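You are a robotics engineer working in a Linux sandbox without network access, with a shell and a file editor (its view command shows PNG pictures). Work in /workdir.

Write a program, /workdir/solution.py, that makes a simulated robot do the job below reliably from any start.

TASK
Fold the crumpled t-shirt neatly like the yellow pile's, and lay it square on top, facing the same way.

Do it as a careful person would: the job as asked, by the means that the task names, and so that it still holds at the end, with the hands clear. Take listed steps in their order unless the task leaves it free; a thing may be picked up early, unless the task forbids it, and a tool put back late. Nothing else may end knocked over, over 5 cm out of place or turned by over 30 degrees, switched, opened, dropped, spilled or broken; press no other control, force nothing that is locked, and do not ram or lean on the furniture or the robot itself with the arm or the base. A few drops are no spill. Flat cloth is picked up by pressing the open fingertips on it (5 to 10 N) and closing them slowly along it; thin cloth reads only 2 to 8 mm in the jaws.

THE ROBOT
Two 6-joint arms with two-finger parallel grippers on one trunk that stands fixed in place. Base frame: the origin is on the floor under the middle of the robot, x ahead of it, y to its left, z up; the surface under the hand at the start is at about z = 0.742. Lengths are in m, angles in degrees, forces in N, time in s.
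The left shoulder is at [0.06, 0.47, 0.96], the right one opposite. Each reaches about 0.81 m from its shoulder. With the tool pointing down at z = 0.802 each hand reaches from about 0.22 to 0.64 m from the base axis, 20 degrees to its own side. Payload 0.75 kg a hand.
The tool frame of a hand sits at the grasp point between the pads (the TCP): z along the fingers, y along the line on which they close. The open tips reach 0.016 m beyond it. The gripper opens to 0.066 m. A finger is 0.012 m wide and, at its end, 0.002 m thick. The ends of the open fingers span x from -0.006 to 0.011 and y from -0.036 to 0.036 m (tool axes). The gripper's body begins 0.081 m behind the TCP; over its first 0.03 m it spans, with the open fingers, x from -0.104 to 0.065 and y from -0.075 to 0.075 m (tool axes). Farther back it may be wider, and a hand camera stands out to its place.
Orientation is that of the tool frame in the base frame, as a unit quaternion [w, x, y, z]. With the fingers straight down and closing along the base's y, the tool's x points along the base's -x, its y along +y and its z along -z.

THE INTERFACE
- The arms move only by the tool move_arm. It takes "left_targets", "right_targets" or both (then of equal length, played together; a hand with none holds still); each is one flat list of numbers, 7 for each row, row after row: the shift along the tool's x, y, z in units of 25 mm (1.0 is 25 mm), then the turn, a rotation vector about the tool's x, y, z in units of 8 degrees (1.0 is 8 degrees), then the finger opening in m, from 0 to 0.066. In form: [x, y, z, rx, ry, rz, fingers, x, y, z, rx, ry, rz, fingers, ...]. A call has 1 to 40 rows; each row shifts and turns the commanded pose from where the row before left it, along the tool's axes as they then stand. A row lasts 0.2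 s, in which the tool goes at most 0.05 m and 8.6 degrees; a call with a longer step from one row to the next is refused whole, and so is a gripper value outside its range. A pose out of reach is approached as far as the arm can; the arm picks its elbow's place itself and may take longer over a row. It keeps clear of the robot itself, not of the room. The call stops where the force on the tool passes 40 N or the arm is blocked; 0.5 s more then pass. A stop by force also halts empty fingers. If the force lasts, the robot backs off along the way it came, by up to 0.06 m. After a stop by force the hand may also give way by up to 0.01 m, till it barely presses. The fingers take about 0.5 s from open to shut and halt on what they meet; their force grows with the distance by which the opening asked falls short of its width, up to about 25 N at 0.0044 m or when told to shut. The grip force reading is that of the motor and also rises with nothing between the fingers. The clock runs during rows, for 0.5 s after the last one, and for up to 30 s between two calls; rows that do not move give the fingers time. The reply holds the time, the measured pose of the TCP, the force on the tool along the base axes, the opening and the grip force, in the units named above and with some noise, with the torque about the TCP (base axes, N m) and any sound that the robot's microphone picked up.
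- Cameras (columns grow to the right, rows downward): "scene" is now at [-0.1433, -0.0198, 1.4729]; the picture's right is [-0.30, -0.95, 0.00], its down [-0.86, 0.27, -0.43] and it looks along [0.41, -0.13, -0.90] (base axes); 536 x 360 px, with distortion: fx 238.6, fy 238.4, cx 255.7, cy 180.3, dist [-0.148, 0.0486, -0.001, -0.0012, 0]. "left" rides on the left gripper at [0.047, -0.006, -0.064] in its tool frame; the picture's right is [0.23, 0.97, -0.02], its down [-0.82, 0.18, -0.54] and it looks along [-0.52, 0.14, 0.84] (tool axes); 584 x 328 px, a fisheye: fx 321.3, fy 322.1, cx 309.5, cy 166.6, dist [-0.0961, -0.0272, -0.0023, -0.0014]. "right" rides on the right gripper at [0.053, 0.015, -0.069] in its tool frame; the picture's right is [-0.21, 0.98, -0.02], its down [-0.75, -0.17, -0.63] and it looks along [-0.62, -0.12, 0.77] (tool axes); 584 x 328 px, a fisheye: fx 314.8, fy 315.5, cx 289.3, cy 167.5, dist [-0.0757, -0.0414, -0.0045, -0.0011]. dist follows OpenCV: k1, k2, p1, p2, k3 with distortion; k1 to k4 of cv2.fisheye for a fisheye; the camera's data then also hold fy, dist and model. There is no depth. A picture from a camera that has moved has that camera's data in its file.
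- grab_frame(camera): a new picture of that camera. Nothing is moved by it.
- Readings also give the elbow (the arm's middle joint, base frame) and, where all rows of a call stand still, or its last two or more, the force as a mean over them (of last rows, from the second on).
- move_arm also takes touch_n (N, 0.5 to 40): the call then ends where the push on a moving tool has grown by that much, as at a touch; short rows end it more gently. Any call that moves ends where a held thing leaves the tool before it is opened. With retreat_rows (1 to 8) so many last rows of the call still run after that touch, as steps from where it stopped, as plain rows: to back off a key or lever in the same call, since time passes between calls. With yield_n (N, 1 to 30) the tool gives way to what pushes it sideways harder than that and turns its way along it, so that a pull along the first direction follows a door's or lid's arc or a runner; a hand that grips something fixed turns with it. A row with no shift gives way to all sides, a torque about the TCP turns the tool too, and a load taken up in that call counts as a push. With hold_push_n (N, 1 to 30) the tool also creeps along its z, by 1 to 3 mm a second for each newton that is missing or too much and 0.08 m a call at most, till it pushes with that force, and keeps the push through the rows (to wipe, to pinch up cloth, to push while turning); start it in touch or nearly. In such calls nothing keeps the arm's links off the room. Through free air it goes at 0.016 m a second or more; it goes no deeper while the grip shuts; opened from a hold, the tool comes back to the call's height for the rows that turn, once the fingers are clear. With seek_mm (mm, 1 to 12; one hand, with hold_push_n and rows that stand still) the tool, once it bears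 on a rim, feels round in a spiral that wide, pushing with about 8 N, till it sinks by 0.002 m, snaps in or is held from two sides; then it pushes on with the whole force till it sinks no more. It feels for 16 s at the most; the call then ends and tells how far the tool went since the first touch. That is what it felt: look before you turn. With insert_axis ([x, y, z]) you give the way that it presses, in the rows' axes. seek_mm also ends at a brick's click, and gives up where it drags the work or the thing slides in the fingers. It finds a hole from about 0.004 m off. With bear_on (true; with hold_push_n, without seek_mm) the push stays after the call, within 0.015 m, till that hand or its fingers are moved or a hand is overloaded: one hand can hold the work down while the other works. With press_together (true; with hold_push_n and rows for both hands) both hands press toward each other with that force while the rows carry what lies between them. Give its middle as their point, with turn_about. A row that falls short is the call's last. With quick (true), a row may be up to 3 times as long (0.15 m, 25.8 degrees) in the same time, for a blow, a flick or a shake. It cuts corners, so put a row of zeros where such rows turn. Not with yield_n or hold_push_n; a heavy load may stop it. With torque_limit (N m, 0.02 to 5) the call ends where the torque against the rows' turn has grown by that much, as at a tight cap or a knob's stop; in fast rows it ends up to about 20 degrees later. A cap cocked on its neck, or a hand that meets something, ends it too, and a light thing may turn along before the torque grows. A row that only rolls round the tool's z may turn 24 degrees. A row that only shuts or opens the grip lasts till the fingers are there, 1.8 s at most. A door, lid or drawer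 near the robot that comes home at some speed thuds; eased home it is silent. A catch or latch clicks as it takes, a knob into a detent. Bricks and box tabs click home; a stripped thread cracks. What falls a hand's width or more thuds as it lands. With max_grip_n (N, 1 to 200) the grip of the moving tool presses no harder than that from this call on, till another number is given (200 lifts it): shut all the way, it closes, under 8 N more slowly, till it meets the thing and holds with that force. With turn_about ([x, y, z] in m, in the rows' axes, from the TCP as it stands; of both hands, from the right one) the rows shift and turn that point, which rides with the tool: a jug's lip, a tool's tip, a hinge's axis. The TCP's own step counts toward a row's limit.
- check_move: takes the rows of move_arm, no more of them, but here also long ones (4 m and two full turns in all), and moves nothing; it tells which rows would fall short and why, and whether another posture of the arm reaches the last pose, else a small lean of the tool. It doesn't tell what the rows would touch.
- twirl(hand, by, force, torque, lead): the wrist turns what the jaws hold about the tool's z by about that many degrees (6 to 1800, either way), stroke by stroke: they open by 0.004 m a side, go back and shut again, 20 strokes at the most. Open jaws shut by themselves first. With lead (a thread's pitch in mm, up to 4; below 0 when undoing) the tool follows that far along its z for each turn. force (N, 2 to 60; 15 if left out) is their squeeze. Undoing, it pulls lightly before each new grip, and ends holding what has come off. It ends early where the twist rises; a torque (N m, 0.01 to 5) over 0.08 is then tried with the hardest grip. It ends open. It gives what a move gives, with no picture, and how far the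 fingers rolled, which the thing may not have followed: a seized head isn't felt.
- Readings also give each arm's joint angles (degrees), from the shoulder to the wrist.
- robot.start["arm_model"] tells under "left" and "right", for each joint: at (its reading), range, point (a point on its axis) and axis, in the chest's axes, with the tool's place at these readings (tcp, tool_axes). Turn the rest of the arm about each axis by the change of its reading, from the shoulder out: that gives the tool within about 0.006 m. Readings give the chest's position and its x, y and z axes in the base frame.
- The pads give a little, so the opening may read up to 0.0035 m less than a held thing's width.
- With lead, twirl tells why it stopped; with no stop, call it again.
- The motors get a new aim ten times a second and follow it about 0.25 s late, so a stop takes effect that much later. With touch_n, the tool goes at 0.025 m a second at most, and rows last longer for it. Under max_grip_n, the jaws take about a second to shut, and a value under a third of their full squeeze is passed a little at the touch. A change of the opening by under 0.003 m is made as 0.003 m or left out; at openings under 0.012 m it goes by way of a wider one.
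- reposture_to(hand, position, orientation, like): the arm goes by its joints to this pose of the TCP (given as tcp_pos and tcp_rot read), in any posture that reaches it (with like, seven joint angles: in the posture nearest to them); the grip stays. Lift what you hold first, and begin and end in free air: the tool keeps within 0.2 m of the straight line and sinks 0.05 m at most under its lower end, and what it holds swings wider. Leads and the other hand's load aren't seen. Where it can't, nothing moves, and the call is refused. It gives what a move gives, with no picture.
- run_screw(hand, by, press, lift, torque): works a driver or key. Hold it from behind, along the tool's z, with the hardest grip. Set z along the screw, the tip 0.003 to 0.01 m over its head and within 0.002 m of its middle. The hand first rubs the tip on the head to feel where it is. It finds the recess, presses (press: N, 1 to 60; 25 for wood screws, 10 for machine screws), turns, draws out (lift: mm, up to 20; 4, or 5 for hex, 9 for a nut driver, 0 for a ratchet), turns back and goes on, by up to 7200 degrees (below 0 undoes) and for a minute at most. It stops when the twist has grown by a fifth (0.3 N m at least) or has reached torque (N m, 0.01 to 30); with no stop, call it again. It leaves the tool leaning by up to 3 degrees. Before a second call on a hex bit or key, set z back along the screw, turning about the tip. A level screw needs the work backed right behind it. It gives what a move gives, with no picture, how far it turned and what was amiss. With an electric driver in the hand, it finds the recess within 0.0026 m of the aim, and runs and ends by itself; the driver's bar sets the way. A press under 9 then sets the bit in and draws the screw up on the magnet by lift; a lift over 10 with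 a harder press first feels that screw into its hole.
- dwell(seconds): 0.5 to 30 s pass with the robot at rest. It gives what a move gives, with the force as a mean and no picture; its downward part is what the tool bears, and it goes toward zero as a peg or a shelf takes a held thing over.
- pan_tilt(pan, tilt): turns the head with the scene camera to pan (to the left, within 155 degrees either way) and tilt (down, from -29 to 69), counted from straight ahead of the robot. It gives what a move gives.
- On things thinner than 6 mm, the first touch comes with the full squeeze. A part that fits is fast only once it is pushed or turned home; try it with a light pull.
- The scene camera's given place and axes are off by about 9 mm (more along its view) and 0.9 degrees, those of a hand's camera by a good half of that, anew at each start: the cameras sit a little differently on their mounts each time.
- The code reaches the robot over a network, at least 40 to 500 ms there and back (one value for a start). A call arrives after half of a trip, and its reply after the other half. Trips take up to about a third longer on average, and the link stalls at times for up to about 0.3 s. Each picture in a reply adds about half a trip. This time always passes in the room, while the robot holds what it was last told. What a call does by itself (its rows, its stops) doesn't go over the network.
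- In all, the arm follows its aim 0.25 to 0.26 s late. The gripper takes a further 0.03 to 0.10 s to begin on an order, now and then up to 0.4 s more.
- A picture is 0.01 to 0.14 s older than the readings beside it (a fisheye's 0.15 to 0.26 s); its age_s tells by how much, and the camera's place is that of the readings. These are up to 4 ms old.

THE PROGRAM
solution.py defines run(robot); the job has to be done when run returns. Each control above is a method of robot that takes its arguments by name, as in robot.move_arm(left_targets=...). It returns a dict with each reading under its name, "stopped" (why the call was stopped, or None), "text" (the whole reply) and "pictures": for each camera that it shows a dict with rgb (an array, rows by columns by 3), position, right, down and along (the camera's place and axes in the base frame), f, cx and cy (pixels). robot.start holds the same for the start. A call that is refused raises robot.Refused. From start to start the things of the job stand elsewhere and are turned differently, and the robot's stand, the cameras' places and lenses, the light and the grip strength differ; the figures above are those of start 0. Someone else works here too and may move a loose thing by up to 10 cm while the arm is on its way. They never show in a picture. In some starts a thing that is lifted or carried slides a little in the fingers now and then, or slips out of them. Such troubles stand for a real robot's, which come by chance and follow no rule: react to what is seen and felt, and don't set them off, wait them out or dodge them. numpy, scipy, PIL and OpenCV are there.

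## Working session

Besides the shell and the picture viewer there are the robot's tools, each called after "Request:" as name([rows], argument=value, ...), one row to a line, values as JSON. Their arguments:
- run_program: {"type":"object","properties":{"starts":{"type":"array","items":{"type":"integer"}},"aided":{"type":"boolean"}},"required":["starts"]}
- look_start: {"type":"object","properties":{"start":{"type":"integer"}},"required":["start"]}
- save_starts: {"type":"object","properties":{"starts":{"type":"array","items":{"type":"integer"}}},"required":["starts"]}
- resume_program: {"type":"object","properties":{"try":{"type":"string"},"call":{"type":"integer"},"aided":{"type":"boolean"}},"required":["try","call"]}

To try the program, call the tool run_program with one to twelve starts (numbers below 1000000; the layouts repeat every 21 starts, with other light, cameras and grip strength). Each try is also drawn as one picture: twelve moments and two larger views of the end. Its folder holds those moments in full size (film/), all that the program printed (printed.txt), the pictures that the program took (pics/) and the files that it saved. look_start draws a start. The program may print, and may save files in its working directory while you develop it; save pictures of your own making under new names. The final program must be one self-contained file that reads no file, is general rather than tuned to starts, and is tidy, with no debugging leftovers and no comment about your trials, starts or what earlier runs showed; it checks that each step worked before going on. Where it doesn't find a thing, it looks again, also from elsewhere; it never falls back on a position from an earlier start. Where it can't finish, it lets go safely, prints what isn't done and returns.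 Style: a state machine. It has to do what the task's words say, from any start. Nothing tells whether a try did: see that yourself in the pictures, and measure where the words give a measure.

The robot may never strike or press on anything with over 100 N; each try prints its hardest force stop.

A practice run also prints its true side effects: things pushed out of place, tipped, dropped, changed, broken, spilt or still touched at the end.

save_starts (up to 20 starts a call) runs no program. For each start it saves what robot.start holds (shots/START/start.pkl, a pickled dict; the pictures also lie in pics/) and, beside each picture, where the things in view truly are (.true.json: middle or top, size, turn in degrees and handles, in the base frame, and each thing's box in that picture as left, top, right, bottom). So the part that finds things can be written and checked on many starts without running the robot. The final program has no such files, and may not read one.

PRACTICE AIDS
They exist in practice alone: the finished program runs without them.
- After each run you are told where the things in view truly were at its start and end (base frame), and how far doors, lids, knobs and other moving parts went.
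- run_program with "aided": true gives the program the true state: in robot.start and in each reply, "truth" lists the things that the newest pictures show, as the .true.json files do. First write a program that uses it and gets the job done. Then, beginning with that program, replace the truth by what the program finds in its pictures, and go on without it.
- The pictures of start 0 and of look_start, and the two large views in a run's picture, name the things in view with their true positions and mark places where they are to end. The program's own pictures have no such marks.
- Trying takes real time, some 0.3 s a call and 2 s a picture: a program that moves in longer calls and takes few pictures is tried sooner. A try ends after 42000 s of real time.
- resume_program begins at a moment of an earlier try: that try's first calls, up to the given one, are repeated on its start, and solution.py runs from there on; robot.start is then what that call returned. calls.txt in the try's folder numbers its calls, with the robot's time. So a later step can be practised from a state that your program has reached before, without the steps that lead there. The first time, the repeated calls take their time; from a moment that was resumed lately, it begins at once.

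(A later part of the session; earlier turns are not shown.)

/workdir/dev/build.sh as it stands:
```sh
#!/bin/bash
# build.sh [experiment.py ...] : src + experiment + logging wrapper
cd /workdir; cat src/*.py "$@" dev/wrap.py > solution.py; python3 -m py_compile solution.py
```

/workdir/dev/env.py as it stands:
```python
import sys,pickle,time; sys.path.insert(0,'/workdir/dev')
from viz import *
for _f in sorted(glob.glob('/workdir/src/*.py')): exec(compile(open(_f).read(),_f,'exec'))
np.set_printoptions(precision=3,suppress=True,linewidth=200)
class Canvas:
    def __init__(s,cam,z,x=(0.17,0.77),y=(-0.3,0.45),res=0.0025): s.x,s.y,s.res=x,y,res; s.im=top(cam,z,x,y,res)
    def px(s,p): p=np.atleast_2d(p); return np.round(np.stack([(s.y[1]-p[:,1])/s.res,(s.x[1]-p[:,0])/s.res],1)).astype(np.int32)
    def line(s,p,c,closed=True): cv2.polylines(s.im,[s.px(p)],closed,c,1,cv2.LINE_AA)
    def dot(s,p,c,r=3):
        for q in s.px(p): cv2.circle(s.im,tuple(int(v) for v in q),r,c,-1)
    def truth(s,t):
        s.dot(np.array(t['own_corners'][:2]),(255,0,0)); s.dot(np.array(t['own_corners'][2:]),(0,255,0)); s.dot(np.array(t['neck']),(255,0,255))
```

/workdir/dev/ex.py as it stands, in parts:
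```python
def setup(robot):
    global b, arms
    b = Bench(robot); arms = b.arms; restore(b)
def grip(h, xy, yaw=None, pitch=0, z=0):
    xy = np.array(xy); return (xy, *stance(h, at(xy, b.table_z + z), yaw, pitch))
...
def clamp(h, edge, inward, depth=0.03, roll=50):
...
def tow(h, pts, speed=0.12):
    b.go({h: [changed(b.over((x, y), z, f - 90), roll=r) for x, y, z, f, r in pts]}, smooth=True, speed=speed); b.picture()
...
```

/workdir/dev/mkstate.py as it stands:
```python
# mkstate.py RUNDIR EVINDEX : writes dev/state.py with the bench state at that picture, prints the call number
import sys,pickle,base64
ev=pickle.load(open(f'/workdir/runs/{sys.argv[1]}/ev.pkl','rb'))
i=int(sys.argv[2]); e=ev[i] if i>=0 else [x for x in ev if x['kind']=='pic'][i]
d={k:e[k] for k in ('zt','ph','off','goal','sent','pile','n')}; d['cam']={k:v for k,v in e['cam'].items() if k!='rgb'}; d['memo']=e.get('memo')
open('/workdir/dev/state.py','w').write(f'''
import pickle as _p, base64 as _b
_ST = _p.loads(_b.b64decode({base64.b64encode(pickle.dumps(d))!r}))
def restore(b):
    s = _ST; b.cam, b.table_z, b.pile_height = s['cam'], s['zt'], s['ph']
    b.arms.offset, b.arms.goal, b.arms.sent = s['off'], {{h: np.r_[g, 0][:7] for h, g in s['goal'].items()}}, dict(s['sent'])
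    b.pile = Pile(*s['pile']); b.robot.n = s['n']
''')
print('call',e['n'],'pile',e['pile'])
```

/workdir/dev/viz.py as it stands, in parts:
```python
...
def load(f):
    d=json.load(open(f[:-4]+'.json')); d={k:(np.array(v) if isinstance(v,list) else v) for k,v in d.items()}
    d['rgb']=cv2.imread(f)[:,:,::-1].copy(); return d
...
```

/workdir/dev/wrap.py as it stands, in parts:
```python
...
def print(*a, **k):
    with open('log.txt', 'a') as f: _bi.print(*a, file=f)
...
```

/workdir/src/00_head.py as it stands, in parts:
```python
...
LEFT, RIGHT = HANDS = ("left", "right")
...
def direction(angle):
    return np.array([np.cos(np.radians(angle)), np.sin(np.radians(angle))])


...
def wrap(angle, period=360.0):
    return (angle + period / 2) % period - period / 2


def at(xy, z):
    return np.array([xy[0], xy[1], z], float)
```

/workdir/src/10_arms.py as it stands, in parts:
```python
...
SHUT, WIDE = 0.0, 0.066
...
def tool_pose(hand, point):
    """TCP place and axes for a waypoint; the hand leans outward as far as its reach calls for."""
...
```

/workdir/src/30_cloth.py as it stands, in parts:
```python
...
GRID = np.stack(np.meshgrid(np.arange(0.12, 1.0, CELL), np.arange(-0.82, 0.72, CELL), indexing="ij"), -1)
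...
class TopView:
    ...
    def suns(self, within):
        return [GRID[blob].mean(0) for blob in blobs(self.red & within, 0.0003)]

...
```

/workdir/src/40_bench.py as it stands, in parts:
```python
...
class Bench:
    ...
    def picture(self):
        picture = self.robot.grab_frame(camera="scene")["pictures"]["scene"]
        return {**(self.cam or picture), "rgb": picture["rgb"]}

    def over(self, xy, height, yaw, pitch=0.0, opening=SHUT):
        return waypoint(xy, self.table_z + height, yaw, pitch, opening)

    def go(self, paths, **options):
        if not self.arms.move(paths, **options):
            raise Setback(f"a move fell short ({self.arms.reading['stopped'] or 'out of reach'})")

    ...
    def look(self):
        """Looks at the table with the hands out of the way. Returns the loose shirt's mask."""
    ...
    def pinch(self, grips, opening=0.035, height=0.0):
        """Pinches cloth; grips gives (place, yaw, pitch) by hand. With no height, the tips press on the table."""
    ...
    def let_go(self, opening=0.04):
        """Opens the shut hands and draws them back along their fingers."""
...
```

View /workdir/m1.png

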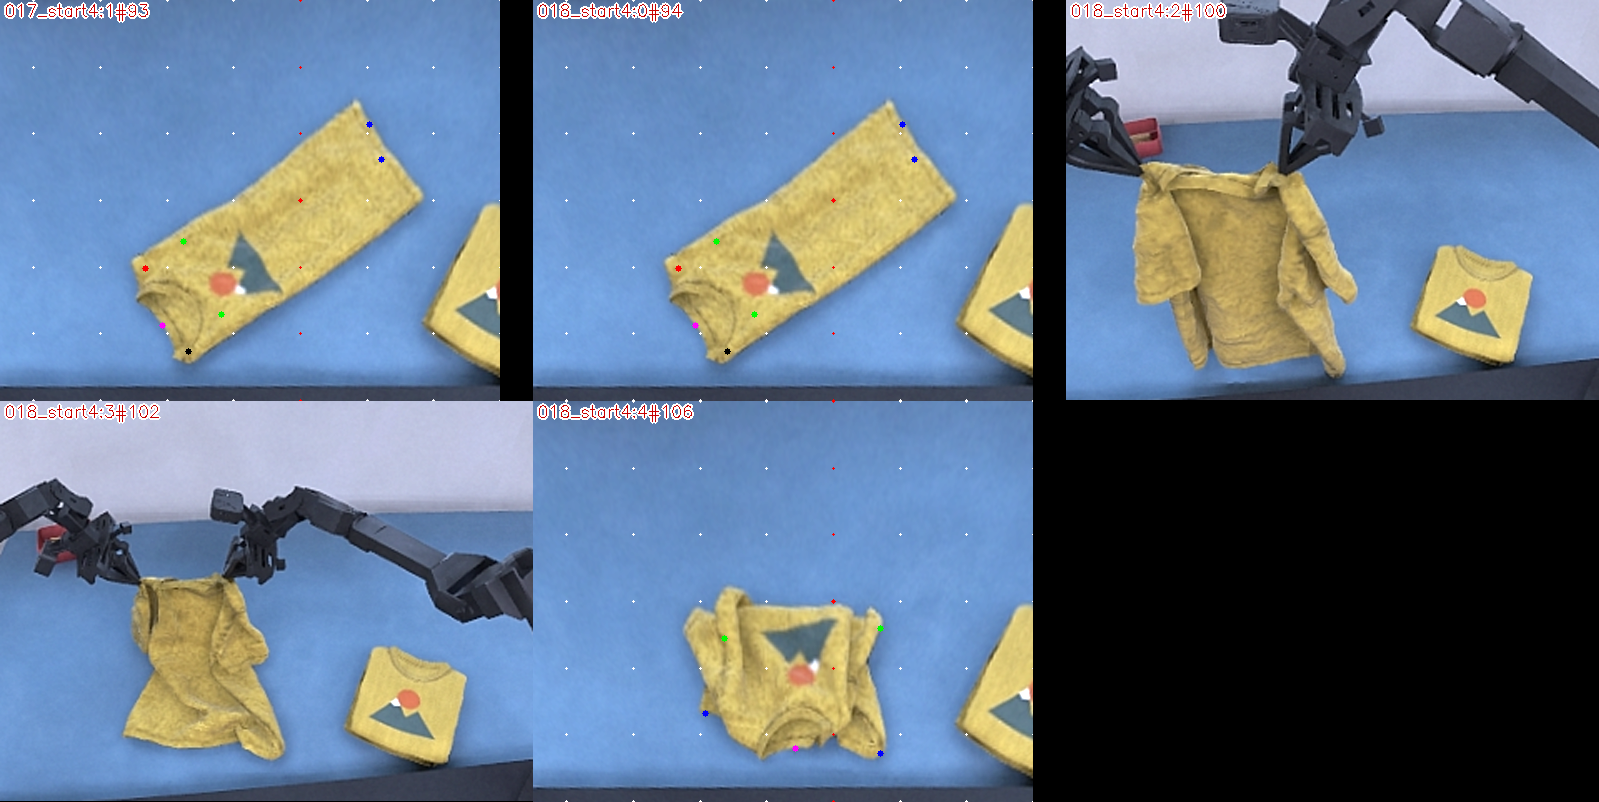

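```bash
cd /workdir && X="(0.2,0.75)" Y="(-0.25,0.4)" RES=0.0016 COLS=4 python3 dev/all.py 008_start4 012_start4 014_start4; for r in 008 012 014; do sed -n '/^def run/,/^# ====/p' runs/${r}_start4/solution.py | head -32 | grep -v '^$' | grep -v "_run\|traceback\|except Exc"; done
```

```text
008_start4 0 {'own_corners': [[0.312, -0.115, 0.754], [0.571, -0.142, 0.75], [0.667, 0.185, 0.745], [0.397, 0.193, 0.75]], 'neck': [0.436, 0.285, 0.739], 'top_z': 0.766}
008_start4 4 {'own_corners': [[0.559, -0.129, 0.745], [0.357, -0.136, 0.755], [0.456, 0.199, 0.75], [0.634, 0.197, 0.738]], 'neck': [0.404, 0.286, 0.739], 'top_z': 0.765}
012_start4 1 {'own_corners': [[0.506, -0.067, 0.747], [0.295, -0.083, 0.754], [0.388, 0.257, 0.75], [0.505, 0.243, 0.738]], 'neck': [0.339, 0.346, 0.739], 'top_z': 0.759}
012_start4 3 {'own_corners': [[0.387, -0.07, 0.772], [0.302, -0.082, 0.755], [0.399, 0.251, 0.744], [0.383, 0.233, 0.763]], 'neck': [0.351, 0.342, 0.739], 'top_z': 0.772}
014_start4 3 {'own_corners': [[0.405, 0.226, 0.795], [0.301, 0.202, 0.762], [0.397, 0.129, 0.743], [0.376, 0.111, 0.76]], 'neck': [0.355, 0.221, 0.739], 'top_z': 0.803}
def run(robot):
    b = Bench(robot); arms = b.arms; restore(b)
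    b.look()
    def grip(h, xy, yaw=None, pitch=0):
        xy = np.array(xy); return (xy, *stance(h, at(xy, b.table_z), yaw, pitch))
    g = {LEFT: grip(LEFT, (0.53, 0.25), -90), RIGHT: grip(RIGHT, (0.52, -0.123), 90)}
    b.pinch(g)
    length = np.linalg.norm(g[LEFT][0] - g[RIGHT][0]); y0 = -0.12; hang = 0.33
    def both(*pts): return {LEFT: [b.over((x, y0 + length), h, -90) for x, h in pts], RIGHT: [b.over((x, y0), h, 90) for x, h in pts]}
    b.go(both((0.50, 0.12), (0.5, hang + 0.04)))
    b.picture()
    b.go(both((0.70, hang + 0.02)))
    b.picture()
    b.go(both((0.69, hang - 0.02), (0.56, hang * 0.62), (0.42, 0.07), (0.32, 0.012)), smooth=True)
    b.let_go()
    b.look()
# ======== practice logging ========
def run(robot):
def run(robot):
    setup(robot)
    g = {LEFT: grip(LEFT, (0.533, 0.25), -90), RIGHT: grip(RIGHT, (0.523, -0.123), 90)}
    b.pinch(g)
    length = np.linalg.norm(g[LEFT][0] - g[RIGHT][0]) + 0.012; y0 = -0.07; hang = 0.33
    def both(*pts): return {LEFT: [b.over((x, y0 + length), h, -90) for x, h in pts], RIGHT: [b.over((x, y0), h, 90) for x, h in pts]}
    b.go(both((0.50, 0.12), (0.5, hang + 0.04), (0.64, hang + 0.02)), smooth=True)
    b.go(both((0.63, hang - 0.02), (0.50, hang * 0.62), (0.36, 0.07), (0.26, 0.014)), smooth=True)
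    b.let_go()
    mask = b.look(); pts = GRID[mask]
    x0 = pts[np.abs(pts[:, 1] - 0.1) < 0.1][:, 0].min() + 0.002; xc = x0 + 0.188
    yh = pts[pts[:, 0] > x0 + 0.2][:, 1].min(); xe = pts[pts[:, 1] < yh + 0.03][:, 0].max()
    xs = xe + 0.03; ys = pts[np.abs(pts[:, 0] - xs) < 0.003][:, 1].max() - 0.017
    print('GEO', x0, xe, yh, ys)
    b.pinch({LEFT: grip(LEFT, (xs, ys), -90), RIGHT: grip(RIGHT, (xe - 0.011, yh + 0.017), 90)})
    b.go({LEFT: swing(LEFT, changed(b.over((2 * xc - xs + 0.012, ys + 0.006), 0.028, -90), roll=30), 0.07),
          RIGHT: swing(RIGHT, changed(b.over((2 * xc - xe + 0.026, yh + 0.012), 0.02, 90), roll=-40), 0.03)}, smooth=True, speed=0.15)
    b.let_go(0.025)
    mask = b.look(); pts = GRID[mask]
    yh = pts[:, 1].min() + 0.003; xs = pts[pts[:, 1] < yh + 0.03][:, 0]; x0, x1 = xs.min() + 0.018, xs.max() - 0.022
    b.pinch({LEFT: grip(LEFT, (x1, yh + 0.011), -90, 35), RIGHT: grip(RIGHT, (x0, yh + 0.011), 90, 30)})
    def both(*pts): return {LEFT: [b.over((x1 + 0.003, y), h, -90, 35 + 9 * k) for y, h, k in pts], RIGHT: [b.over((x0 - 0.003, y), h, 90, 30 - 10 * k) for y, h, k in pts]}
    b.go(both((yh + 0.015, 0.08, 0), (yh + 0.05, 0.16, 0), (yh + 0.09, 0.18, 0.3)), smooth=True, speed=0.15)
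    v = TopView(b.picture(), b.table_z + 0.005); yc = max(GRID[m][:, 1].max() for m in v.cloth())
    print('COLLAR', yc, pts[:, 1].max())
    b.go(both((yc - 0.10, 0.13, 0.7), (yc - 0.05, 0.07, 1), (yc - 0.035, 0.03, 1)), smooth=True, speed=0.15)
    b.picture()
    b.let_go(0.025)
    b.look()
# ======== practice logging ========
def run(robot):
    setup(robot)
    yh = -0.082; x0, x1 = 0.275, 0.408
    b.pinch({LEFT: grip(LEFT, (x1, yh + 0.022), -90, 35), RIGHT: grip(RIGHT, (x0, yh + 0.011), 90, 30)})
    def both(*pts): return {LEFT: [b.over((x1 + 0.012, y), h, -90, 35 + 9 * k) for y, h, k in pts], RIGHT: [b.over((x0 - 0.003, y), h, 90, 30 - 10 * k) for y, h, k in pts]}
    b.go(both((yh, 0.06, 0), (yh - 0.05, 0.17, 0)), smooth=True, speed=0.15)
    v = TopView(b.picture(), b.table_z + 0.005); yc = max(GRID[m][:, 1].max() for m in v.cloth())
    print('COLLAR', yc)
    b.go(both((yc - 0.22, 0.18, 0.3), (yc - 0.12, 0.13, 0.7), (yc - 0.065, 0.07, 1), (yc - 0.05, 0.03, 1)), smooth=True, speed=0.15)
    b.picture()
    b.let_go(0.025)
    mask = b.look(); pts = GRID[mask]
    y0 = pts[:, 1].min(); xs = pts[pts[:, 1] < y0 + 0.04][:, 0]; xm = (xs.min() + xs.max()) / 2 - 0.008
    y0 = pts[np.abs(pts[:, 0] - xm) < 0.01][:, 1].min(); print('GEO', xm, y0)
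    clamp(RIGHT, (xm, y0), 90)
    tow(RIGHT, [(xm + 0.015, y0 + 0.005, 0.035, 95, 50), (0.45, -0.02, 0.035, 115, 50), (0.55, -0.08, 0.035, 125, 45)])
    tow(RIGHT, [(0.62, -0.17, 0.035, 120, 45), (0.65, -0.28, 0.035, 105, 45), (0.65, -0.38, 0.04, 90, 45)])
    tow(RIGHT, [(0.60, -0.44, 0.06, 70, 45), (0.53, -0.44, 0.09, 45, 45)])
    tow(RIGHT, [(0.46, -0.39, 0.09, 15, 40), (0.39, -0.335, 0.085, -5, 35)])
    tow(RIGHT, [(0.278, -0.264, 0.065, -28, 25)])
    b.let_go(0.05)
    b.look()
# ======== practice logging ========
def run(robot):
```

View /workdir/m1.png

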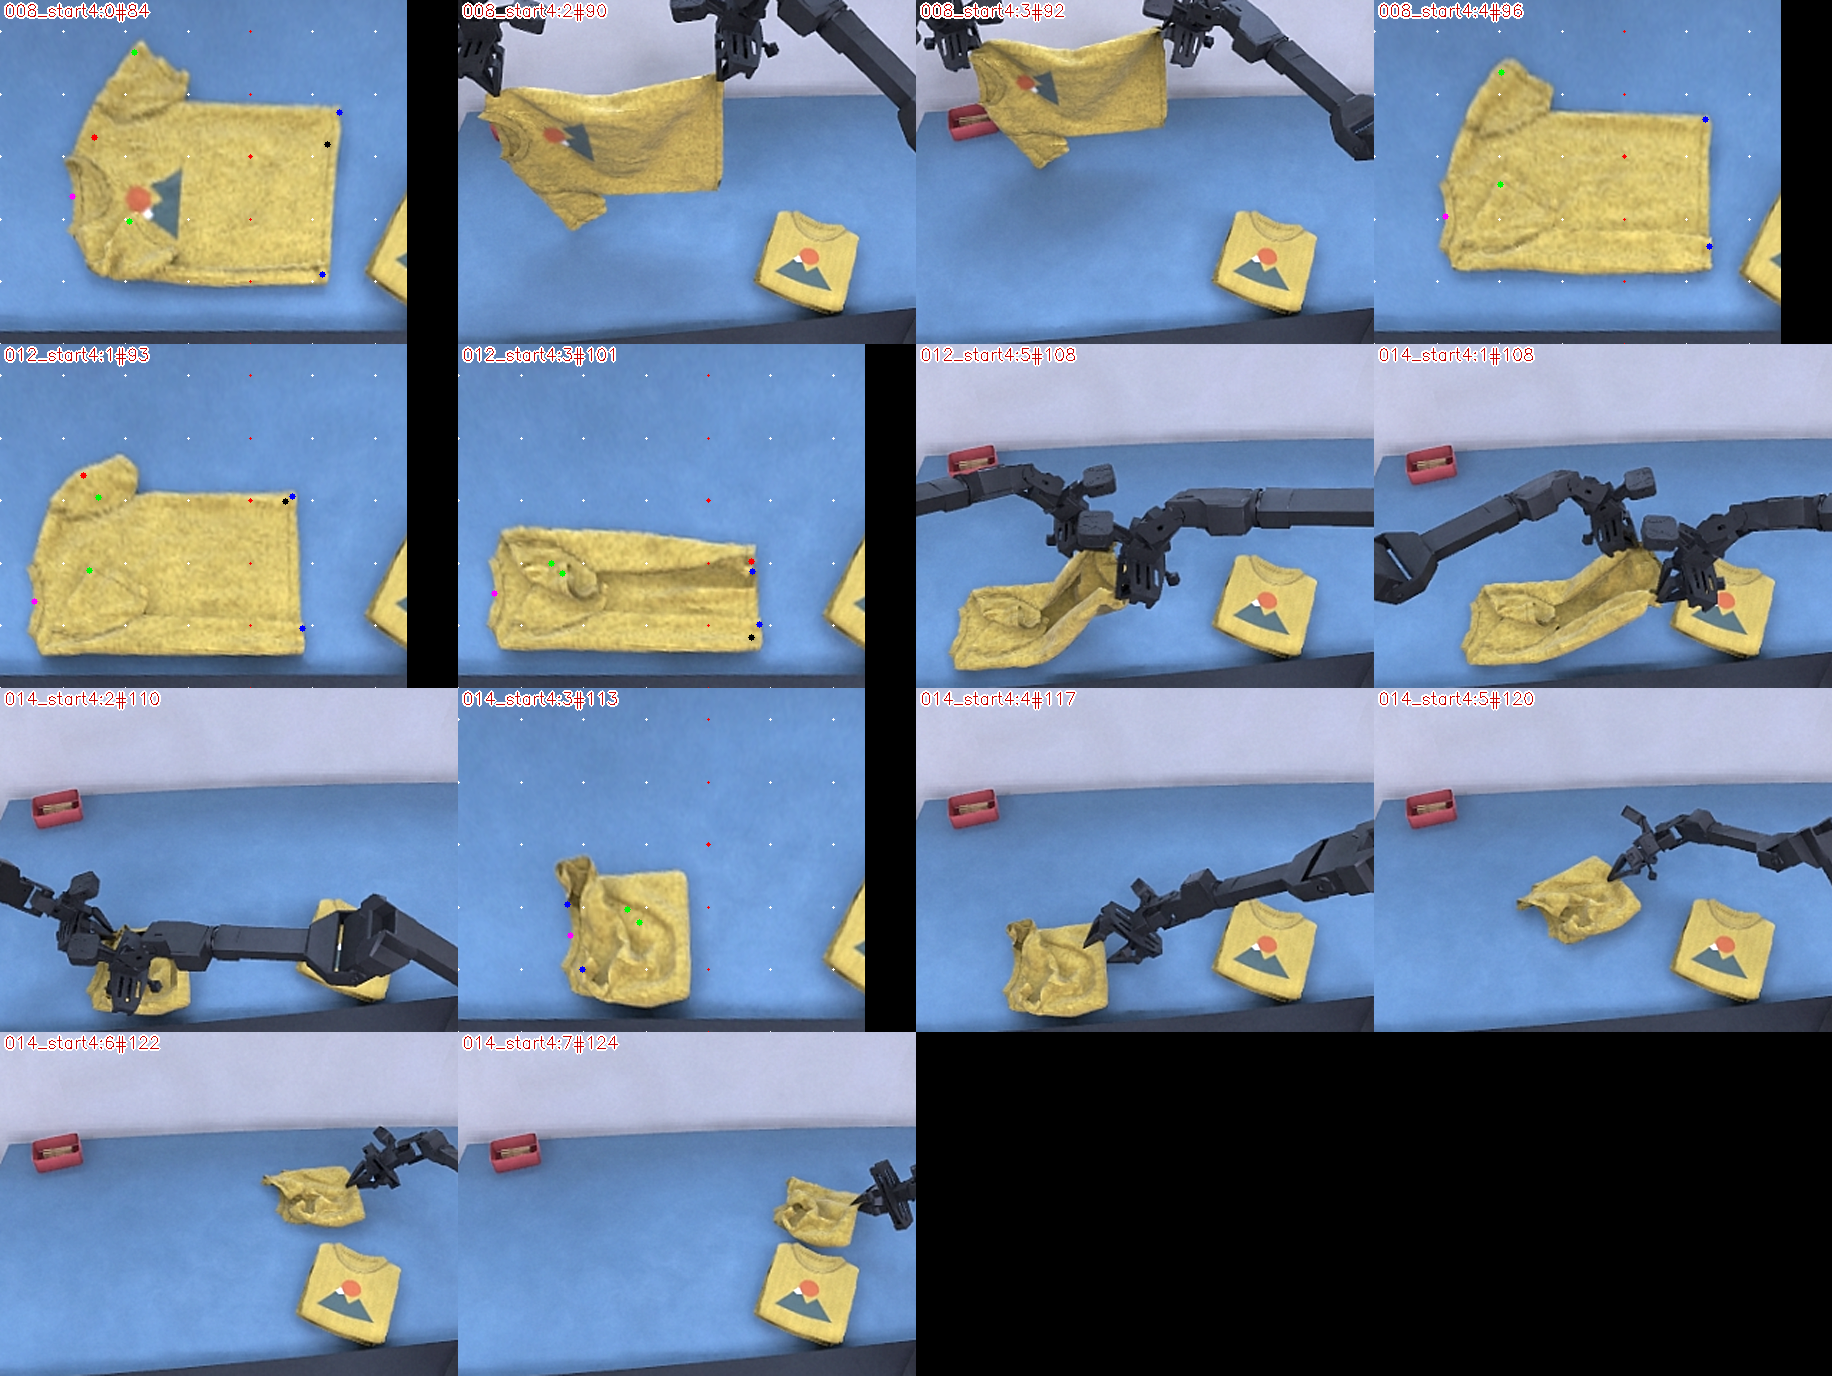

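```bash
cd /workdir && X="(0.2,0.75)" Y="(-0.25,0.4)" RES=0.0016 COLS=4 python3 dev/all.py 009_start4:-5 010_start4:3 011_start4; for r in 010 011; do sed -n '/^def run/,/^# ====/p' runs/${r}_start4/solution.py | head -32 | grep -v '^$' | grep -v "_run\|traceback\|except Exc"; done; grep -A2 hold_push runs/011_start4/log.txt runs/010_start4/log.txt runs/015_start4/log.txt | cut -c1-200
```

```text
009_start4 1 {'own_corners': [[0.419, -0.136, 0.775], [0.351, -0.14, 0.756], [0.459, 0.184, 0.754], [0.364, 0.191, 0.771]], 'neck': [0.418, 0.277, 0.739], 'top_z': 0.782}
009_start4 4 {'own_corners': [[0.454, 0.283, 0.768], [0.405, 0.144, 0.776], [0.462, 0.174, 0.751], [0.361, 0.192, 0.755]], 'neck': [0.423, 0.268, 0.739], 'top_z': 0.811}
010_start4 3 {'own_corners': [[0.45, -0.12, 0.739], [0.501, -0.131, 0.739], [0.397, 0.21, 0.747], [0.526, 0.199, 0.738]], 'neck': [0.439, 0.294, 0.739], 'top_z': 0.765}
def run(robot):
    setup(robot)
    g = {LEFT: grip(LEFT, (0.53, 0.25), -90), RIGHT: grip(RIGHT, (0.52, -0.123), 90)}
    b.pinch(g)
    length = np.linalg.norm(g[LEFT][0] - g[RIGHT][0]) + 0.008; y0 = -0.12; hang = 0.33
    def both(*pts): return {LEFT: [b.over((x, y0 + length), h, -90) for x, h in pts], RIGHT: [b.over((x, y0), h, 90) for x, h in pts]}
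    b.go(both((0.50, 0.12), (0.5, hang + 0.04), (0.60, hang + 0.02)), smooth=True)
    b.go(both((0.58, hang - 0.02), (0.45, hang * 0.62), (0.33, 0.15), (0.235, 0.135)), smooth=True)
    b.picture()
    b.go(both((0.30, 0.125), (0.38, 0.085), (0.45, 0.045), (0.525, 0.022)), smooth=True, speed=0.15)
    b.picture()
    b.let_go()
    mask = b.look()
    pts = GRID[mask]; ym = (pts[:, 1].min() + pts[:, 1].max()) / 2 - 0.005
    xs = pts[np.abs(pts[:, 1] - ym) < 0.01][:, 0]; x0, x1 = xs.min() + 0.014, xs.max() - 0.02
    print('STRIP', ym, x0, x1)
    g = {LEFT: grip(LEFT, (x1, ym), -70), RIGHT: grip(RIGHT, (x0, ym), 70)}
    b.pinch(g, 0.04)
    w = (x1 - x0) / 2
    def pair(c, h, a): return {k: b.over(np.array(c) + s * w * direction(a), h, g[k][1] + (a if k == LEFT else a)) for k, s in ((LEFT, 1), (RIGHT, -1))}
    def seq(*ps): return {k: [pair(*p)[k] for p in ps] for k in HANDS}
    xm = (x0 + x1) / 2
    b.go(seq(((xm, ym), 0.1, 0), ((xm, ym + 0.06), 0.26, 0)), smooth=True, speed=0.15)
    b.picture()
    b.go(seq(((xm, ym + 0.05), 0.225, 0), ((xm, ym - 0.04), 0.14, 0), ((xm, ym - 0.13), 0.06, 0), ((xm, ym - 0.19), 0.022, 0)), smooth=True, speed=0.15)
    b.let_go()
    b.look()
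# ======== practice logging ========
def run(robot):
def run(robot):
    setup(robot)
    g = {LEFT: grip(LEFT, (0.533, 0.25), -90), RIGHT: grip(RIGHT, (0.523, -0.123), 90)}
    b.pinch(g)
    length = np.linalg.norm(g[LEFT][0] - g[RIGHT][0]) + 0.012; y0 = -0.07; hang = 0.33
    def both(*pts): return {LEFT: [b.over((x, y0 + length), h, -90) for x, h in pts], RIGHT: [b.over((x, y0), h, 90) for x, h in pts]}
    b.go(both((0.50, 0.12), (0.5, hang + 0.04), (0.64, hang + 0.02)), smooth=True)
    b.go(both((0.63, hang - 0.02), (0.50, hang * 0.62), (0.36, 0.07), (0.26, 0.014)), smooth=True)
    b.let_go()
    mask = b.look(); pts = GRID[mask]
    x0 = pts[np.abs(pts[:, 1] - 0.1) < 0.1][:, 0].min() + 0.002; xc = x0 + 0.188
    yh = pts[pts[:, 0] > x0 + 0.2][:, 1].min(); xe = pts[pts[:, 1] < yh + 0.03][:, 0].max()
    xs = xe + 0.03; ys = pts[np.abs(pts[:, 0] - xs) < 0.003][:, 1].max() - 0.017
    print('GEO', x0, xe, yh, ys)
    b.pinch({LEFT: grip(LEFT, (xs, ys), -90), RIGHT: grip(RIGHT, (xe - 0.011, yh + 0.017), 90)})
    b.go({LEFT: swing(LEFT, changed(b.over((2 * xc - xs + 0.012, ys + 0.006), 0.028, -90), roll=30), 0.07),
          RIGHT: swing(RIGHT, changed(b.over((2 * xc - xe + 0.026, yh + 0.012), 0.02, 90), roll=-40), 0.03)}, smooth=True, speed=0.15)
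    b.let_go(0.025)
    mask = b.look(); pts = GRID[mask]
    yh = pts[:, 1].min() + 0.003; xs = pts[pts[:, 1] < yh + 0.03][:, 0]; x0, x1 = xs.min() + 0.018, xs.max() - 0.022
    b.pinch({LEFT: grip(LEFT, (x1, yh + 0.011), -90, 35), RIGHT: grip(RIGHT, (x0, yh + 0.011), 90, 30)})
    def both(*pts): return {LEFT: [b.over((x1 + 0.003, y), h, -90, 35 + 9 * k) for y, h, k in pts], RIGHT: [b.over((x0 - 0.003, y), h, 90, 30 - 10 * k) for y, h, k in pts]}
    b.go(both((yh + 0.015, 0.08, 0), (yh + 0.05, 0.16, 0), (yh + 0.09, 0.18, 0.3)), smooth=True, speed=0.15)
    v = TopView(b.picture(), b.table_z + 0.005); yc = max(GRID[m][:, 1].max() for m in v.cloth())
    print('COLLAR', yc, pts[:, 1].max())
    b.go(both((yc - 0.10, 0.13, 0.7), (yc - 0.05, 0.07, 1), (yc - 0.035, 0.03, 1)), smooth=True, speed=0.15)
    b.picture()
    b.let_go(0.025)
    b.look()
# ======== practice logging ========
runs/010_start4/log.txt:  #87 t=181.6 w=40 rows=4 {'hold_push_n': 6} 
runs/010_start4/log.txt-       l goal [  0.525   0.246   0.744 -90.      0.   ] err [ 4.  3. -5.] F [1.3, 0.4, 7.8] w 0.0067 3.5
runs/010_start4/log.txt-       r goal [ 0.514 -0.122  0.746 90.     0.   ] err [ 4. -7. -7.] F [0.0, -1.1, 6.9] w 0.0056 6.7
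--
runs/010_start4/log.txt:  #99 t=203.3 w=125 rows=4 {'hold_push_n': 6} 
runs/010_start4/log.txt-       l goal [  0.512   0.078   0.739 -70.      6.   ] err [-2. -0.  2.] F [-1.8, 1.3, 8.6] w 0.0037 29.9
runs/010_start4/log.txt-       r goal [ 0.379  0.081  0.742 70.    18.   ] err [ 8.  0. -1.] F [-1.4, -4.2, 7.2] w 0.005 29.9
--
runs/015_start4/log.txt:  #87 t=182.1 w=57 rows=6 {'hold_push_n': 6} 
runs/015_start4/log.txt-       l goal [  0.525   0.246   0.745 -90.      0.   ] err [ 4.  3. -5.] F [-0.9, 0.0, 6.7] w 0.0067 3.1
runs/015_start4/log.txt-       r goal [ 0.514 -0.122  0.746 90.     0.   ] err [ 4. -5. -7.] F [-3.8, -2.4, 6.7] w 0.0051 6.0
--
runs/015_start4/log.txt:  #98 t=203.9 w=184 rows=6 {'hold_push_n': 6} 
runs/015_start4/log.txt-       l goal [  0.431   0.171   0.741 -90.     24.   ] err [-3. -0.  3.] F [-1.8, -0.6, 7.4] w 0.0042 29.9
runs/015_start4/log.txt-       r goal [ 0.291  0.175  0.75  85.    34.   ] err [ 6.  2. -7.] F [0.3, -4.9, 6.2] w 0.0037 29.9
```

View /workdir/m1.png

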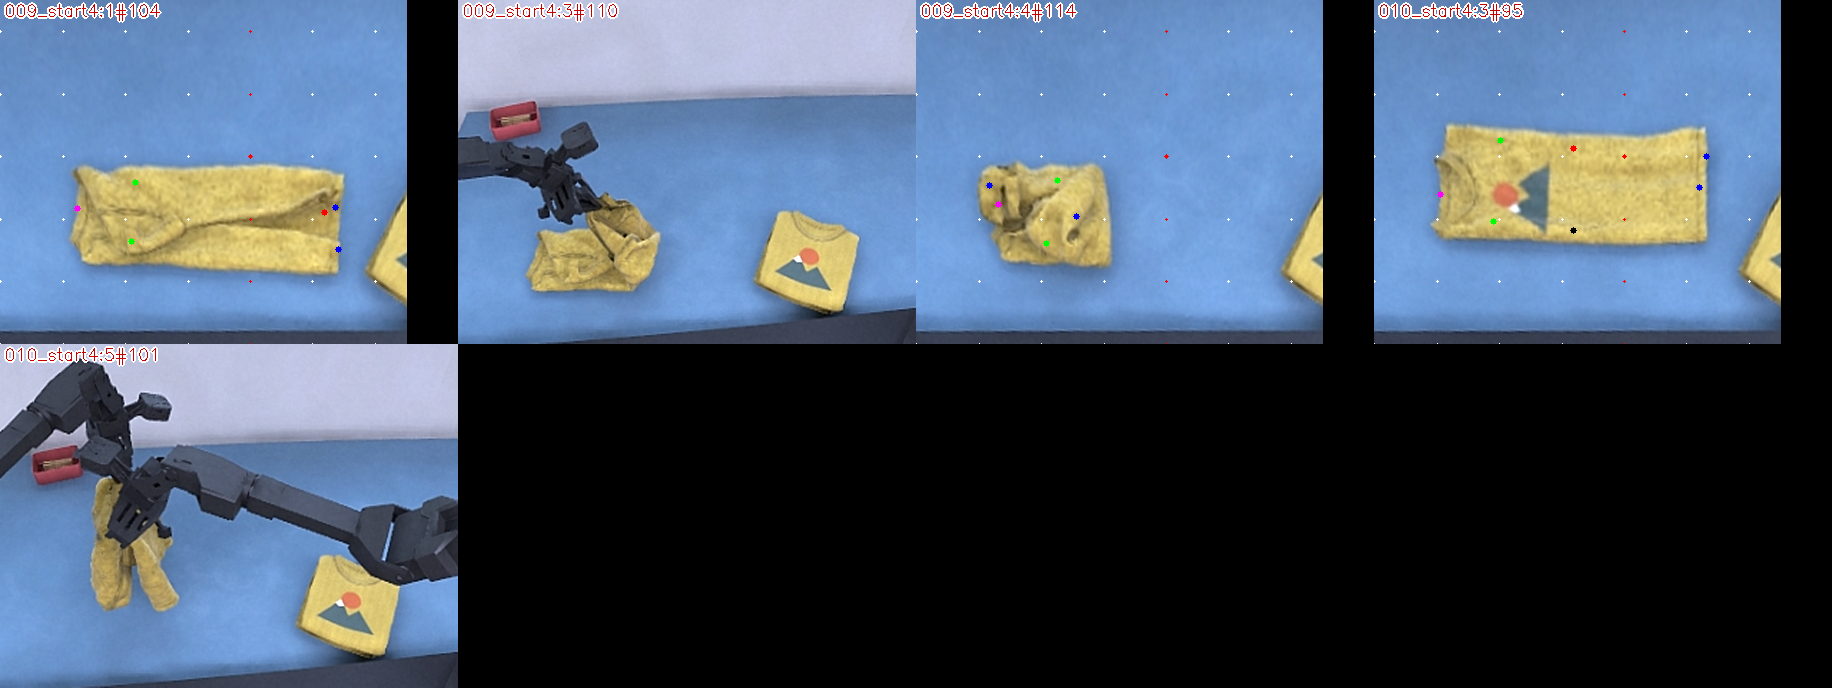

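```bash
cd /workdir && python3 dev/mkstate.py 017_start4 1 && cat >> dev/ex.py <<'EOF'
def feasible(points):
    rows = {}
    for h, w in points.items():
        pos, rot = tool_pose(h, w); p0, r0 = arms.sent[h]
        rows[h + '_targets'] = [*(r0.T @ (pos - at(arms.offset[h], 0) - p0) / 0.025), *(Rotation.from_matrix(r0.T @ rot).as_rotvec(degrees=True) / 8), w[5]]
    r = b.robot.check_move(**{k: [float(x) for x in v] for k, v in rows.items()})
    return r['text']
def axes_of(mask):
    (cx, cy), (w, h), ang = cv2.minAreaRect(GRID[mask].astype(np.float32))
    ang = ang if w > h else ang + 90
    c = np.array([cx, cy]); su = b.view.suns(mask)
    if su and (su[0] - c) @ direction(ang) < 0: ang += 180
    return c, wrap(ang), max(w, h), min(w, h)
EOF
cat > dev/e6.py <<'EOF'
def run(robot):
    setup(robot)
    mask = b.look(); c, f, L, W = axes_of(mask); print('STRIP', c, f, L, W)
    a, n = direction(f), direction(f - 90); pts = GRID[mask] - c
    V = (pts @ n)[np.abs(pts @ a) < 0.01]; v0, v1 = V.min() + 0.030, V.max() - 0.036; print(v0, v1)
    c = c + n * (v0 + v1) / 2 - 0.005 * a; w = (v1 - v0) / 2
    def pair(c, h, f, w, pl, pr, o=SHUT):
        return {LEFT: b.over(np.array(c) + w * direction(f - 90), h, f - 90, pl, o), RIGHT: b.over(np.array(c) - w * direction(f - 90), h, f - 90, pr, o)}
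    for ww in (0.05, 0.06):
        for pl, pr in ((0, 30), (0, 44), (-10, 35), (-10, 44), (-20, 30), (-20, 44)):
            print(ww, pl, pr, feasible(pair(c, 0.01, f, ww, pl, pr))[:200])
    g = {LEFT: grip(LEFT, c + w * n, f - 90, -10), RIGHT: grip(RIGHT, c - w * n, f - 90, 42)}
    b.pinch(g, 0.045)
    def seq(*ps): return {k: [pair(*p)[k] for p in ps] for k in HANDS}
    w += 0.003
    b.go(seq((c, 0.04, f, w, g[LEFT][2], 42), (c + (-0.02, 0.01), 0.14, f + 10, w, -20, 35)), smooth=True, speed=0.15); b.picture()
    b.go(seq(((0.3, 0.08), 0.26, 180, w, -28, 28)), smooth=True, speed=0.15); b.picture()
    b.go(seq(((0.31, 0.08), 0.225, 180, w, -28, 28), ((0.40, 0.08), 0.14, 180, w, -28, 28), ((0.49, 0.08), 0.06, 180, w, -28, 28), ((0.54, 0.08), 0.03, 180, w, -28, 28)), smooth=True, speed=0.15); b.picture()
    b.let_go(0.03)
    b.look()
EOF
dev/build.sh dev/state.py dev/ex.py dev/e6.py
```

```text
call 93 pile (array([ 0.34874759, -0.30262699]), -28.58360192882917, np.float64(0.9720288967465156), np.float64(0.7753773399773399))
```

Request:
resume_program(try="017_start4", call=93, aided=true)

```text
start 4: the program ran to its end; ended at 219 s after 26 calls; force stops 0; side effects: none; picture: runs/020_start4/film.png
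truly, at the start (base frame, m): yellow souvenir t-shirt middle [0.408, -0.011, 0.765], its own corners (two of the hem, then the upper outer ends) [[0.357, 0.03, 0.739], [0.35, -0.061, 0.739], [0.367, -0.098, 0.738], [0.4, 0.082, 0.738]], the middle of its top edge [0.493, -0.068, 0.739], 20% lying open; folded yellow t-shirt middle [0.351, -0.306, 0.768], turned -118.0 degrees; folded yellow t-shirt middle [0.359, -0.303, 0.747], turned -121.0 degrees
truly, at the end (base frame, m): yellow souvenir t-shirt middle [0.455, 0.08, 0.753], its own corners (two of the hem, then the upper outer ends) [[0.366, 0.027, 0.744], [0.403, 0.114, 0.739], [0.414, 0.07, 0.751], [0.381, 0.097, 0.738]], the middle of its top edge [0.342, 0.096, 0.739], 29% lying open; folded yellow t-shirt middle [0.349, -0.307, 0.768], turned -119.0 degrees; folded yellow t-shirt middle [0.358, -0.304, 0.747], turned -121.0 degrees
```

```bash
cd /workdir; cut -c1-260 runs/020_start4/log.txt; X="(0.2,0.7)" Y="(-0.25,0.35)" C="(120,30,400,260)" python3 dev/all.py 020_start4
```

```text
  picture 0 call #94 look/_bp2
STRIP [0.446 0.043] 125.27241897583008 0.4394705593585968 0.1804577112197876
-0.059083870136975775 0.039991389673184184
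0.05 0 30 every row is in reach
0.05 0 44 every row is in reach
0.05 -10 35 every row is in reach
0.05 -10 44 every row is in reach
0.05 -20 30 every row is in reach
0.05 -20 44 every row is in reach
0.06 0 30 every row is in reach
0.06 0 44 every row is in reach
0.06 -10 35 every row is in reach
0.06 -10 44 every row is in reach
0.06 -20 30 every row is in reach
0.06 -20 44 every row is in reach
  pinch {'left': (array([0.482, 0.062]), np.float64(60.27241897583008), np.float64(-12.0)), 'right': (array([0.401, 0.005]), np.float64(35.27241897583008), np.float64(42.0))} (0.045,) {}
  #107 t=197.4 w=5 rows=9 {'quick': True} 
       l goal [  0.482   0.062   0.838  60.272 -12.   ] err [-3.  3. -4.] F [-3.7, 2.5, 0.4] w 0.0451 0.0
       r goal [ 0.401  0.005  0.838 35.272 42.   ] err [-3. -6. -5.] F [-0.7, -1.5, -0.5] w 0.0451 0.1
  #108 t=198.5 w=7 rows=2  
       l goal [  0.482   0.062   0.763  60.272 -12.   ] err [-3.  3.  0.] F [0.8, -0.2, 0.6] w 0.0451 0.1
       r goal [ 0.401  0.005  0.763 35.272 42.   ] err [-2. -2. -5.] F [-0.7, -0.3, 1.2] w 0.0451 0.0
  #109 t=199.5 w=14 rows=2  
       l goal [  0.483   0.061   0.741  60.272 -12.   ] err [-2.  2.  2.] F [-4.9, 4.1, 6.9] w 0.045 0.1
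       r goal [ 0.402  0.004  0.745 35.272 42.   ] err [-1.  1.  2.] F [-0.9, -3.0, 7.8] w 0.0451 0.0
  #110 t=206.2 w=80 rows=6 {'hold_push_n': 6} 
       l goal [  0.483   0.061   0.741  60.272 -12.   ] err [-0. -0.  2.] F [-3.2, 3.7, 7.7] w 0.0045 29.9
       r goal [ 0.402  0.004  0.745 35.272 42.   ] err [1. 4. 2.] F [-0.9, -2.7, 8.1] w 0.0067 11.4
  #111 t=208.3 w=100 rows=7  
       l goal [  0.459   0.081   0.878  45.272 -20.   ] err [ -4.  -3. -20.] F [2.8, -3.4, -1.5] w 0.0043 30.5
       r goal [ 0.385  0.006  0.878 45.272 35.   ] err [ -5.  -2. -24.] F [1.2, 2.0, -1.7] w 0.0066 10.5
  picture 2 call #112 run/_bp2
  #113 t=210.6 w=123 rows=7  
       l goal [  0.3     0.133   0.998  90.    -28.   ] err [ 0. -0. -9.] F [1.5, -2.1, 0.2] w 0.0042 29.8
       r goal [ 0.3    0.027  0.998 90.    28.   ] err [  2.  -0. -21.] F [-0.3, 0.5, 0.3] w 0.0062 9.7
  picture 3 call #114 run/_bp2
  #115 t=213.9 w=161 rows=12  
       l goal [  0.54    0.133   0.768  90.    -28.   ] err [-7. -1. -8.] F [-3.4, 1.2, 1.1] w 0.0042 30.2
       r goal [ 0.54   0.027  0.768 90.    28.   ] err [-12.   4.  -7.] F [0.2, 1.1, 1.3] w 0.0061 9.2
  picture 4 call #116 run/_bp2
  #117 t=215.7 w=178 rows=3  
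       l goal [  0.54    0.161   0.821  90.    -28.   ] err [ -4.   3. -18.] F [4.4, -1.4, -0.9] w 0.0302 0.0
       r goal [ 0.53  -0.011  0.813 90.    28.   ] err [ -9.  -5. -34.] F [-0.4, 0.0, -0.8] w 0.0301 0.0
  #118 t=218.5 w=181 rows=10 {'quick': True} 
       l goal [0.27 0.52 1.04 0.   0.  ] err [ 2. -2. -6.] F [1.5, 0.0, 0.9] w 0.0302 0.1
       r goal [ 0.27 -0.6   1.06  0.    0.  ] err [ 7.  2. -6.] F [-1.8, 0.5, -0.7] w 0.0301 0.1
  picture 5 call #119 look/_bp2
020_start4 0 {'own_corners': [[0.562, -0.121, 0.739], [0.614, -0.103, 0.739], [0.329, 0.118, 0.746], [0.439, 0.175, 0.738]], 'neck': [0.312, 0.207, 0.739], 'top_z': 0.762}
020_start4 5 {'own_corners': [[0.366, 0.027, 0.744], [0.403, 0.114, 0.739], [0.414, 0.07, 0.751], [0.381, 0.097, 0.738]], 'neck': [0.342, 0.096, 0.739], 'top_z': 0.779}
```

View /workdir/m1.png

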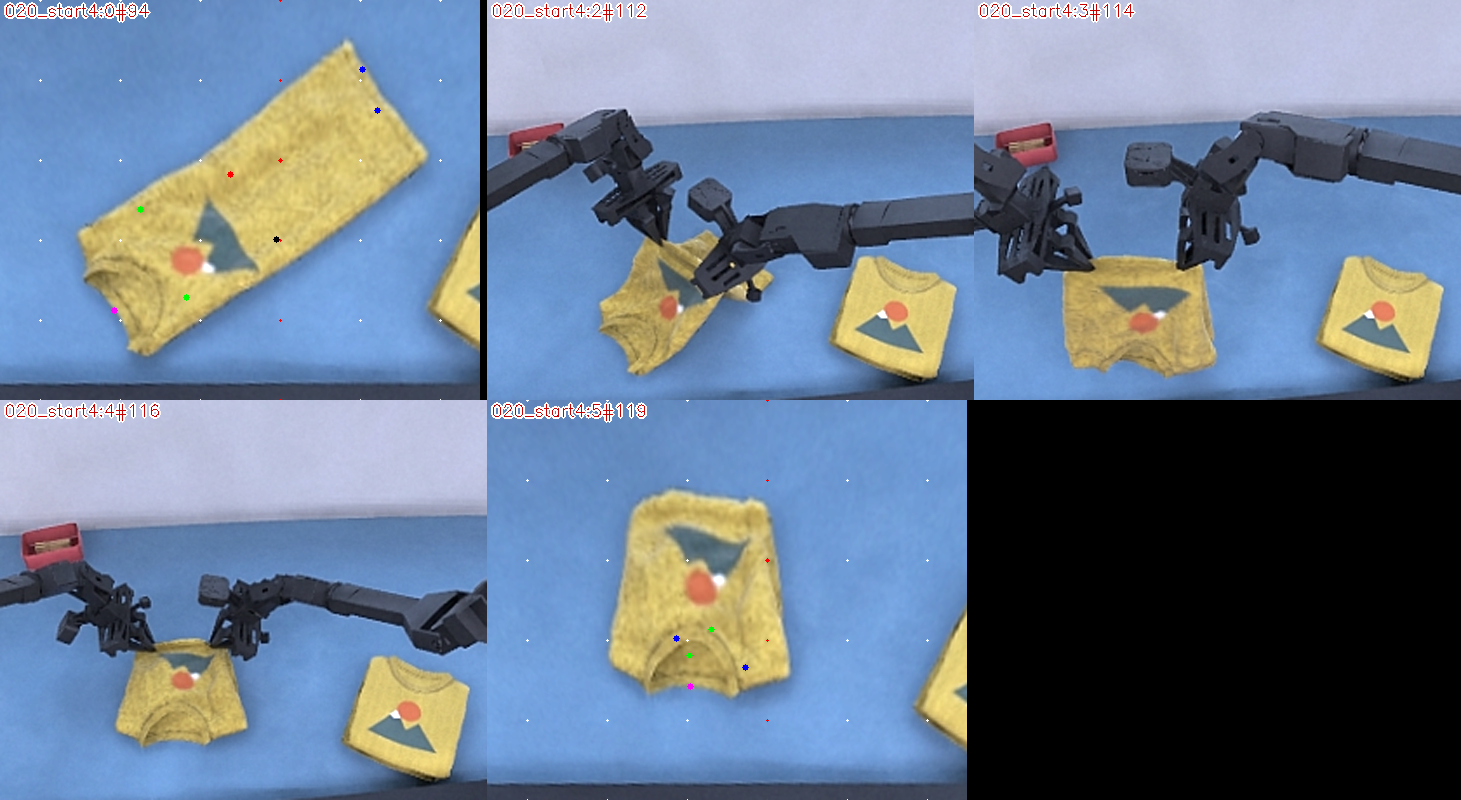

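```bash
cd /workdir
python3 - <<'EOF'
import pickle,glob
s=pickle.load(open(sorted(glob.glob('/workdir/shots/*/start.pkl'))[0],'rb'))
print(s['arm_model']['right'])
EOF
tail -12 runs/014_start4/log.txt | cut -c1-300; grep "out of reach" runs/014_start4/log.txt | cut -c1-400
python3 dev/mkstate.py 020_start4 5
cat > dev/e6.py <<'EOF'
def run(robot):
    setup(robot)
    clamp(RIGHT, (0.445, -0.017), 90, 0.04, 50)
    tow(RIGHT, [(0.455, 0.0, 0.05, 90, 55), (0.465, -0.05, 0.08, 85, 60), (0.44, -0.13, 0.10, 70, 60)])
    tow(RIGHT, [(0.40, -0.21, 0.10, 61, 60)])
    tow(RIGHT, [(0.36, -0.283, 0.09, 61, 50)])
    tow(RIGHT, [(0.322, -0.352, 0.07, 61, 40)])
    b.let_go(0.05)
    b.look()
EOF
dev/build.sh dev/state.py dev/ex.py dev/e6.py
```

```text
{'at': [51.27, 13.02, 0.0, 80.89, -0.03, 87.38, 51.02], 'range': [[-175.0, 175.0], [-104.0, 70.0], [0.0, 0.0], [2.0, 178.0], [-175.0, 175.0], [-105.0, 126.0], [-175.0, 175.0]], 'point': [[0.06, -0.47, -0.048], [0.06, -0.47, 0.0], [0.06, -0.47, 0.0], [0.1386, -0.372, 0.2789], [0.2634, -0.2163, 0.2652], [0.3258, -0.1385, 0.2584], [0.3244, -0.1404, 0.1537]], 'axis': [[0.0, 0.0, 1.0], [-0.7802, 0.6256, 0.0], [0.0, 0.0, 0.0], [-0.7802, 0.6256, 0.0], [0.6241, 0.7783, -0.0682], [-0.7802, 0.6256, -0.0006], [-0.0137, -0.018, -0.9997]], 'slides': [False, False, False, False, False, False, False], 'tcp': [0.3232, -0.1421, 0.0587], 'tool_axes': [[-0.9999, -0.0036, 0.0129], [-0.0039, 0.9998, -0.0179], [-0.0129, -0.018, -0.9998]]}
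    try: _run(_Proxy(robot))
         ~~~~^^^^^^^^^^^^^^^
  File "solution.py", line 719, in run
    tow(RIGHT, [(0.46, -0.39, 0.09, 15, 40), (0.39, -0.335, 0.085, -5, 35)])
    ~~~^^^^^^^^^^^^^^^^^^^^^^^^^^^^^^^^^^^^^^^^^^^^^^^^^^^^^^^^^^^^^^^^^^^^^
  File "solution.py", line 700, in tow
    b.go({h: [changed(b.over((x, y), z, f - 90), roll=r) for x, y, z, f, r in pts]}, smooth=True, speed=speed); b.picture()
    ~~~~^^^^^^^^^^^^^^^^^^^^^^^^^^^^^^^^^^^^^^^^^^^^^^^^^^^^^^^^^^^^^^^^^^^^^^^^^^^^^^^^^^^^^^^^^^^^^^^^^^^^^^
  File "solution.py", line 573, in go
    raise Setback(f"a move fell short ({self.arms.reading['stopped'] or 'out of reach'})")
<run_path>.Setback: a move fell short (out of reach)

  #125 t=254.4 w=274 rows=8  ['right hand out of reach, approached as far as the arm can: row 5 (row 5: joint 4 at its end (1 is at the shoulder); short by 0.007 m and 2.0 degrees)']
    raise Setback(f"a move fell short ({self.arms.reading['stopped'] or 'out of reach'})")
<run_path>.Setback: a move fell short (out of reach)
call 119 pile (array([ 0.3485803 , -0.30269735]), -28.697524976304592, np.float64(0.9728810534298367), np.float64(0.7753773399773399))
```

Request:
resume_program(try="020_start4", call=119, aided=true)

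```text
start 4: the program ran to its end; ended at 237 s after 16 calls; force stops 0; side effects: none; picture: runs/021_start4/film.png
truly, at the start (base frame, m): yellow souvenir t-shirt middle [0.408, -0.011, 0.765], its own corners (two of the hem, then the upper outer ends) [[0.357, 0.03, 0.739], [0.35, -0.061, 0.739], [0.367, -0.098, 0.738], [0.4, 0.082, 0.738]], the middle of its top edge [0.493, -0.068, 0.739], 20% lying open; folded yellow t-shirt middle [0.351, -0.306, 0.768], turned -118.0 degrees; folded yellow t-shirt middle [0.359, -0.303, 0.747], turned -121.0 degrees
truly, at the end (base frame, m): yellow souvenir t-shirt middle [0.37, -0.292, 0.786], its own corners (two of the hem, then the upper outer ends) [[0.274, -0.294, 0.784], [0.361, -0.196, 0.743], [0.329, -0.282, 0.792], [0.313, -0.238, 0.78]], the middle of its top edge [0.278, -0.227, 0.778], 28% lying open; folded yellow t-shirt middle [0.328, -0.339, 0.768], turned -129.0 degrees; folded yellow t-shirt middle [0.356, -0.307, 0.747], turned -121.0 degrees
CRASH
```

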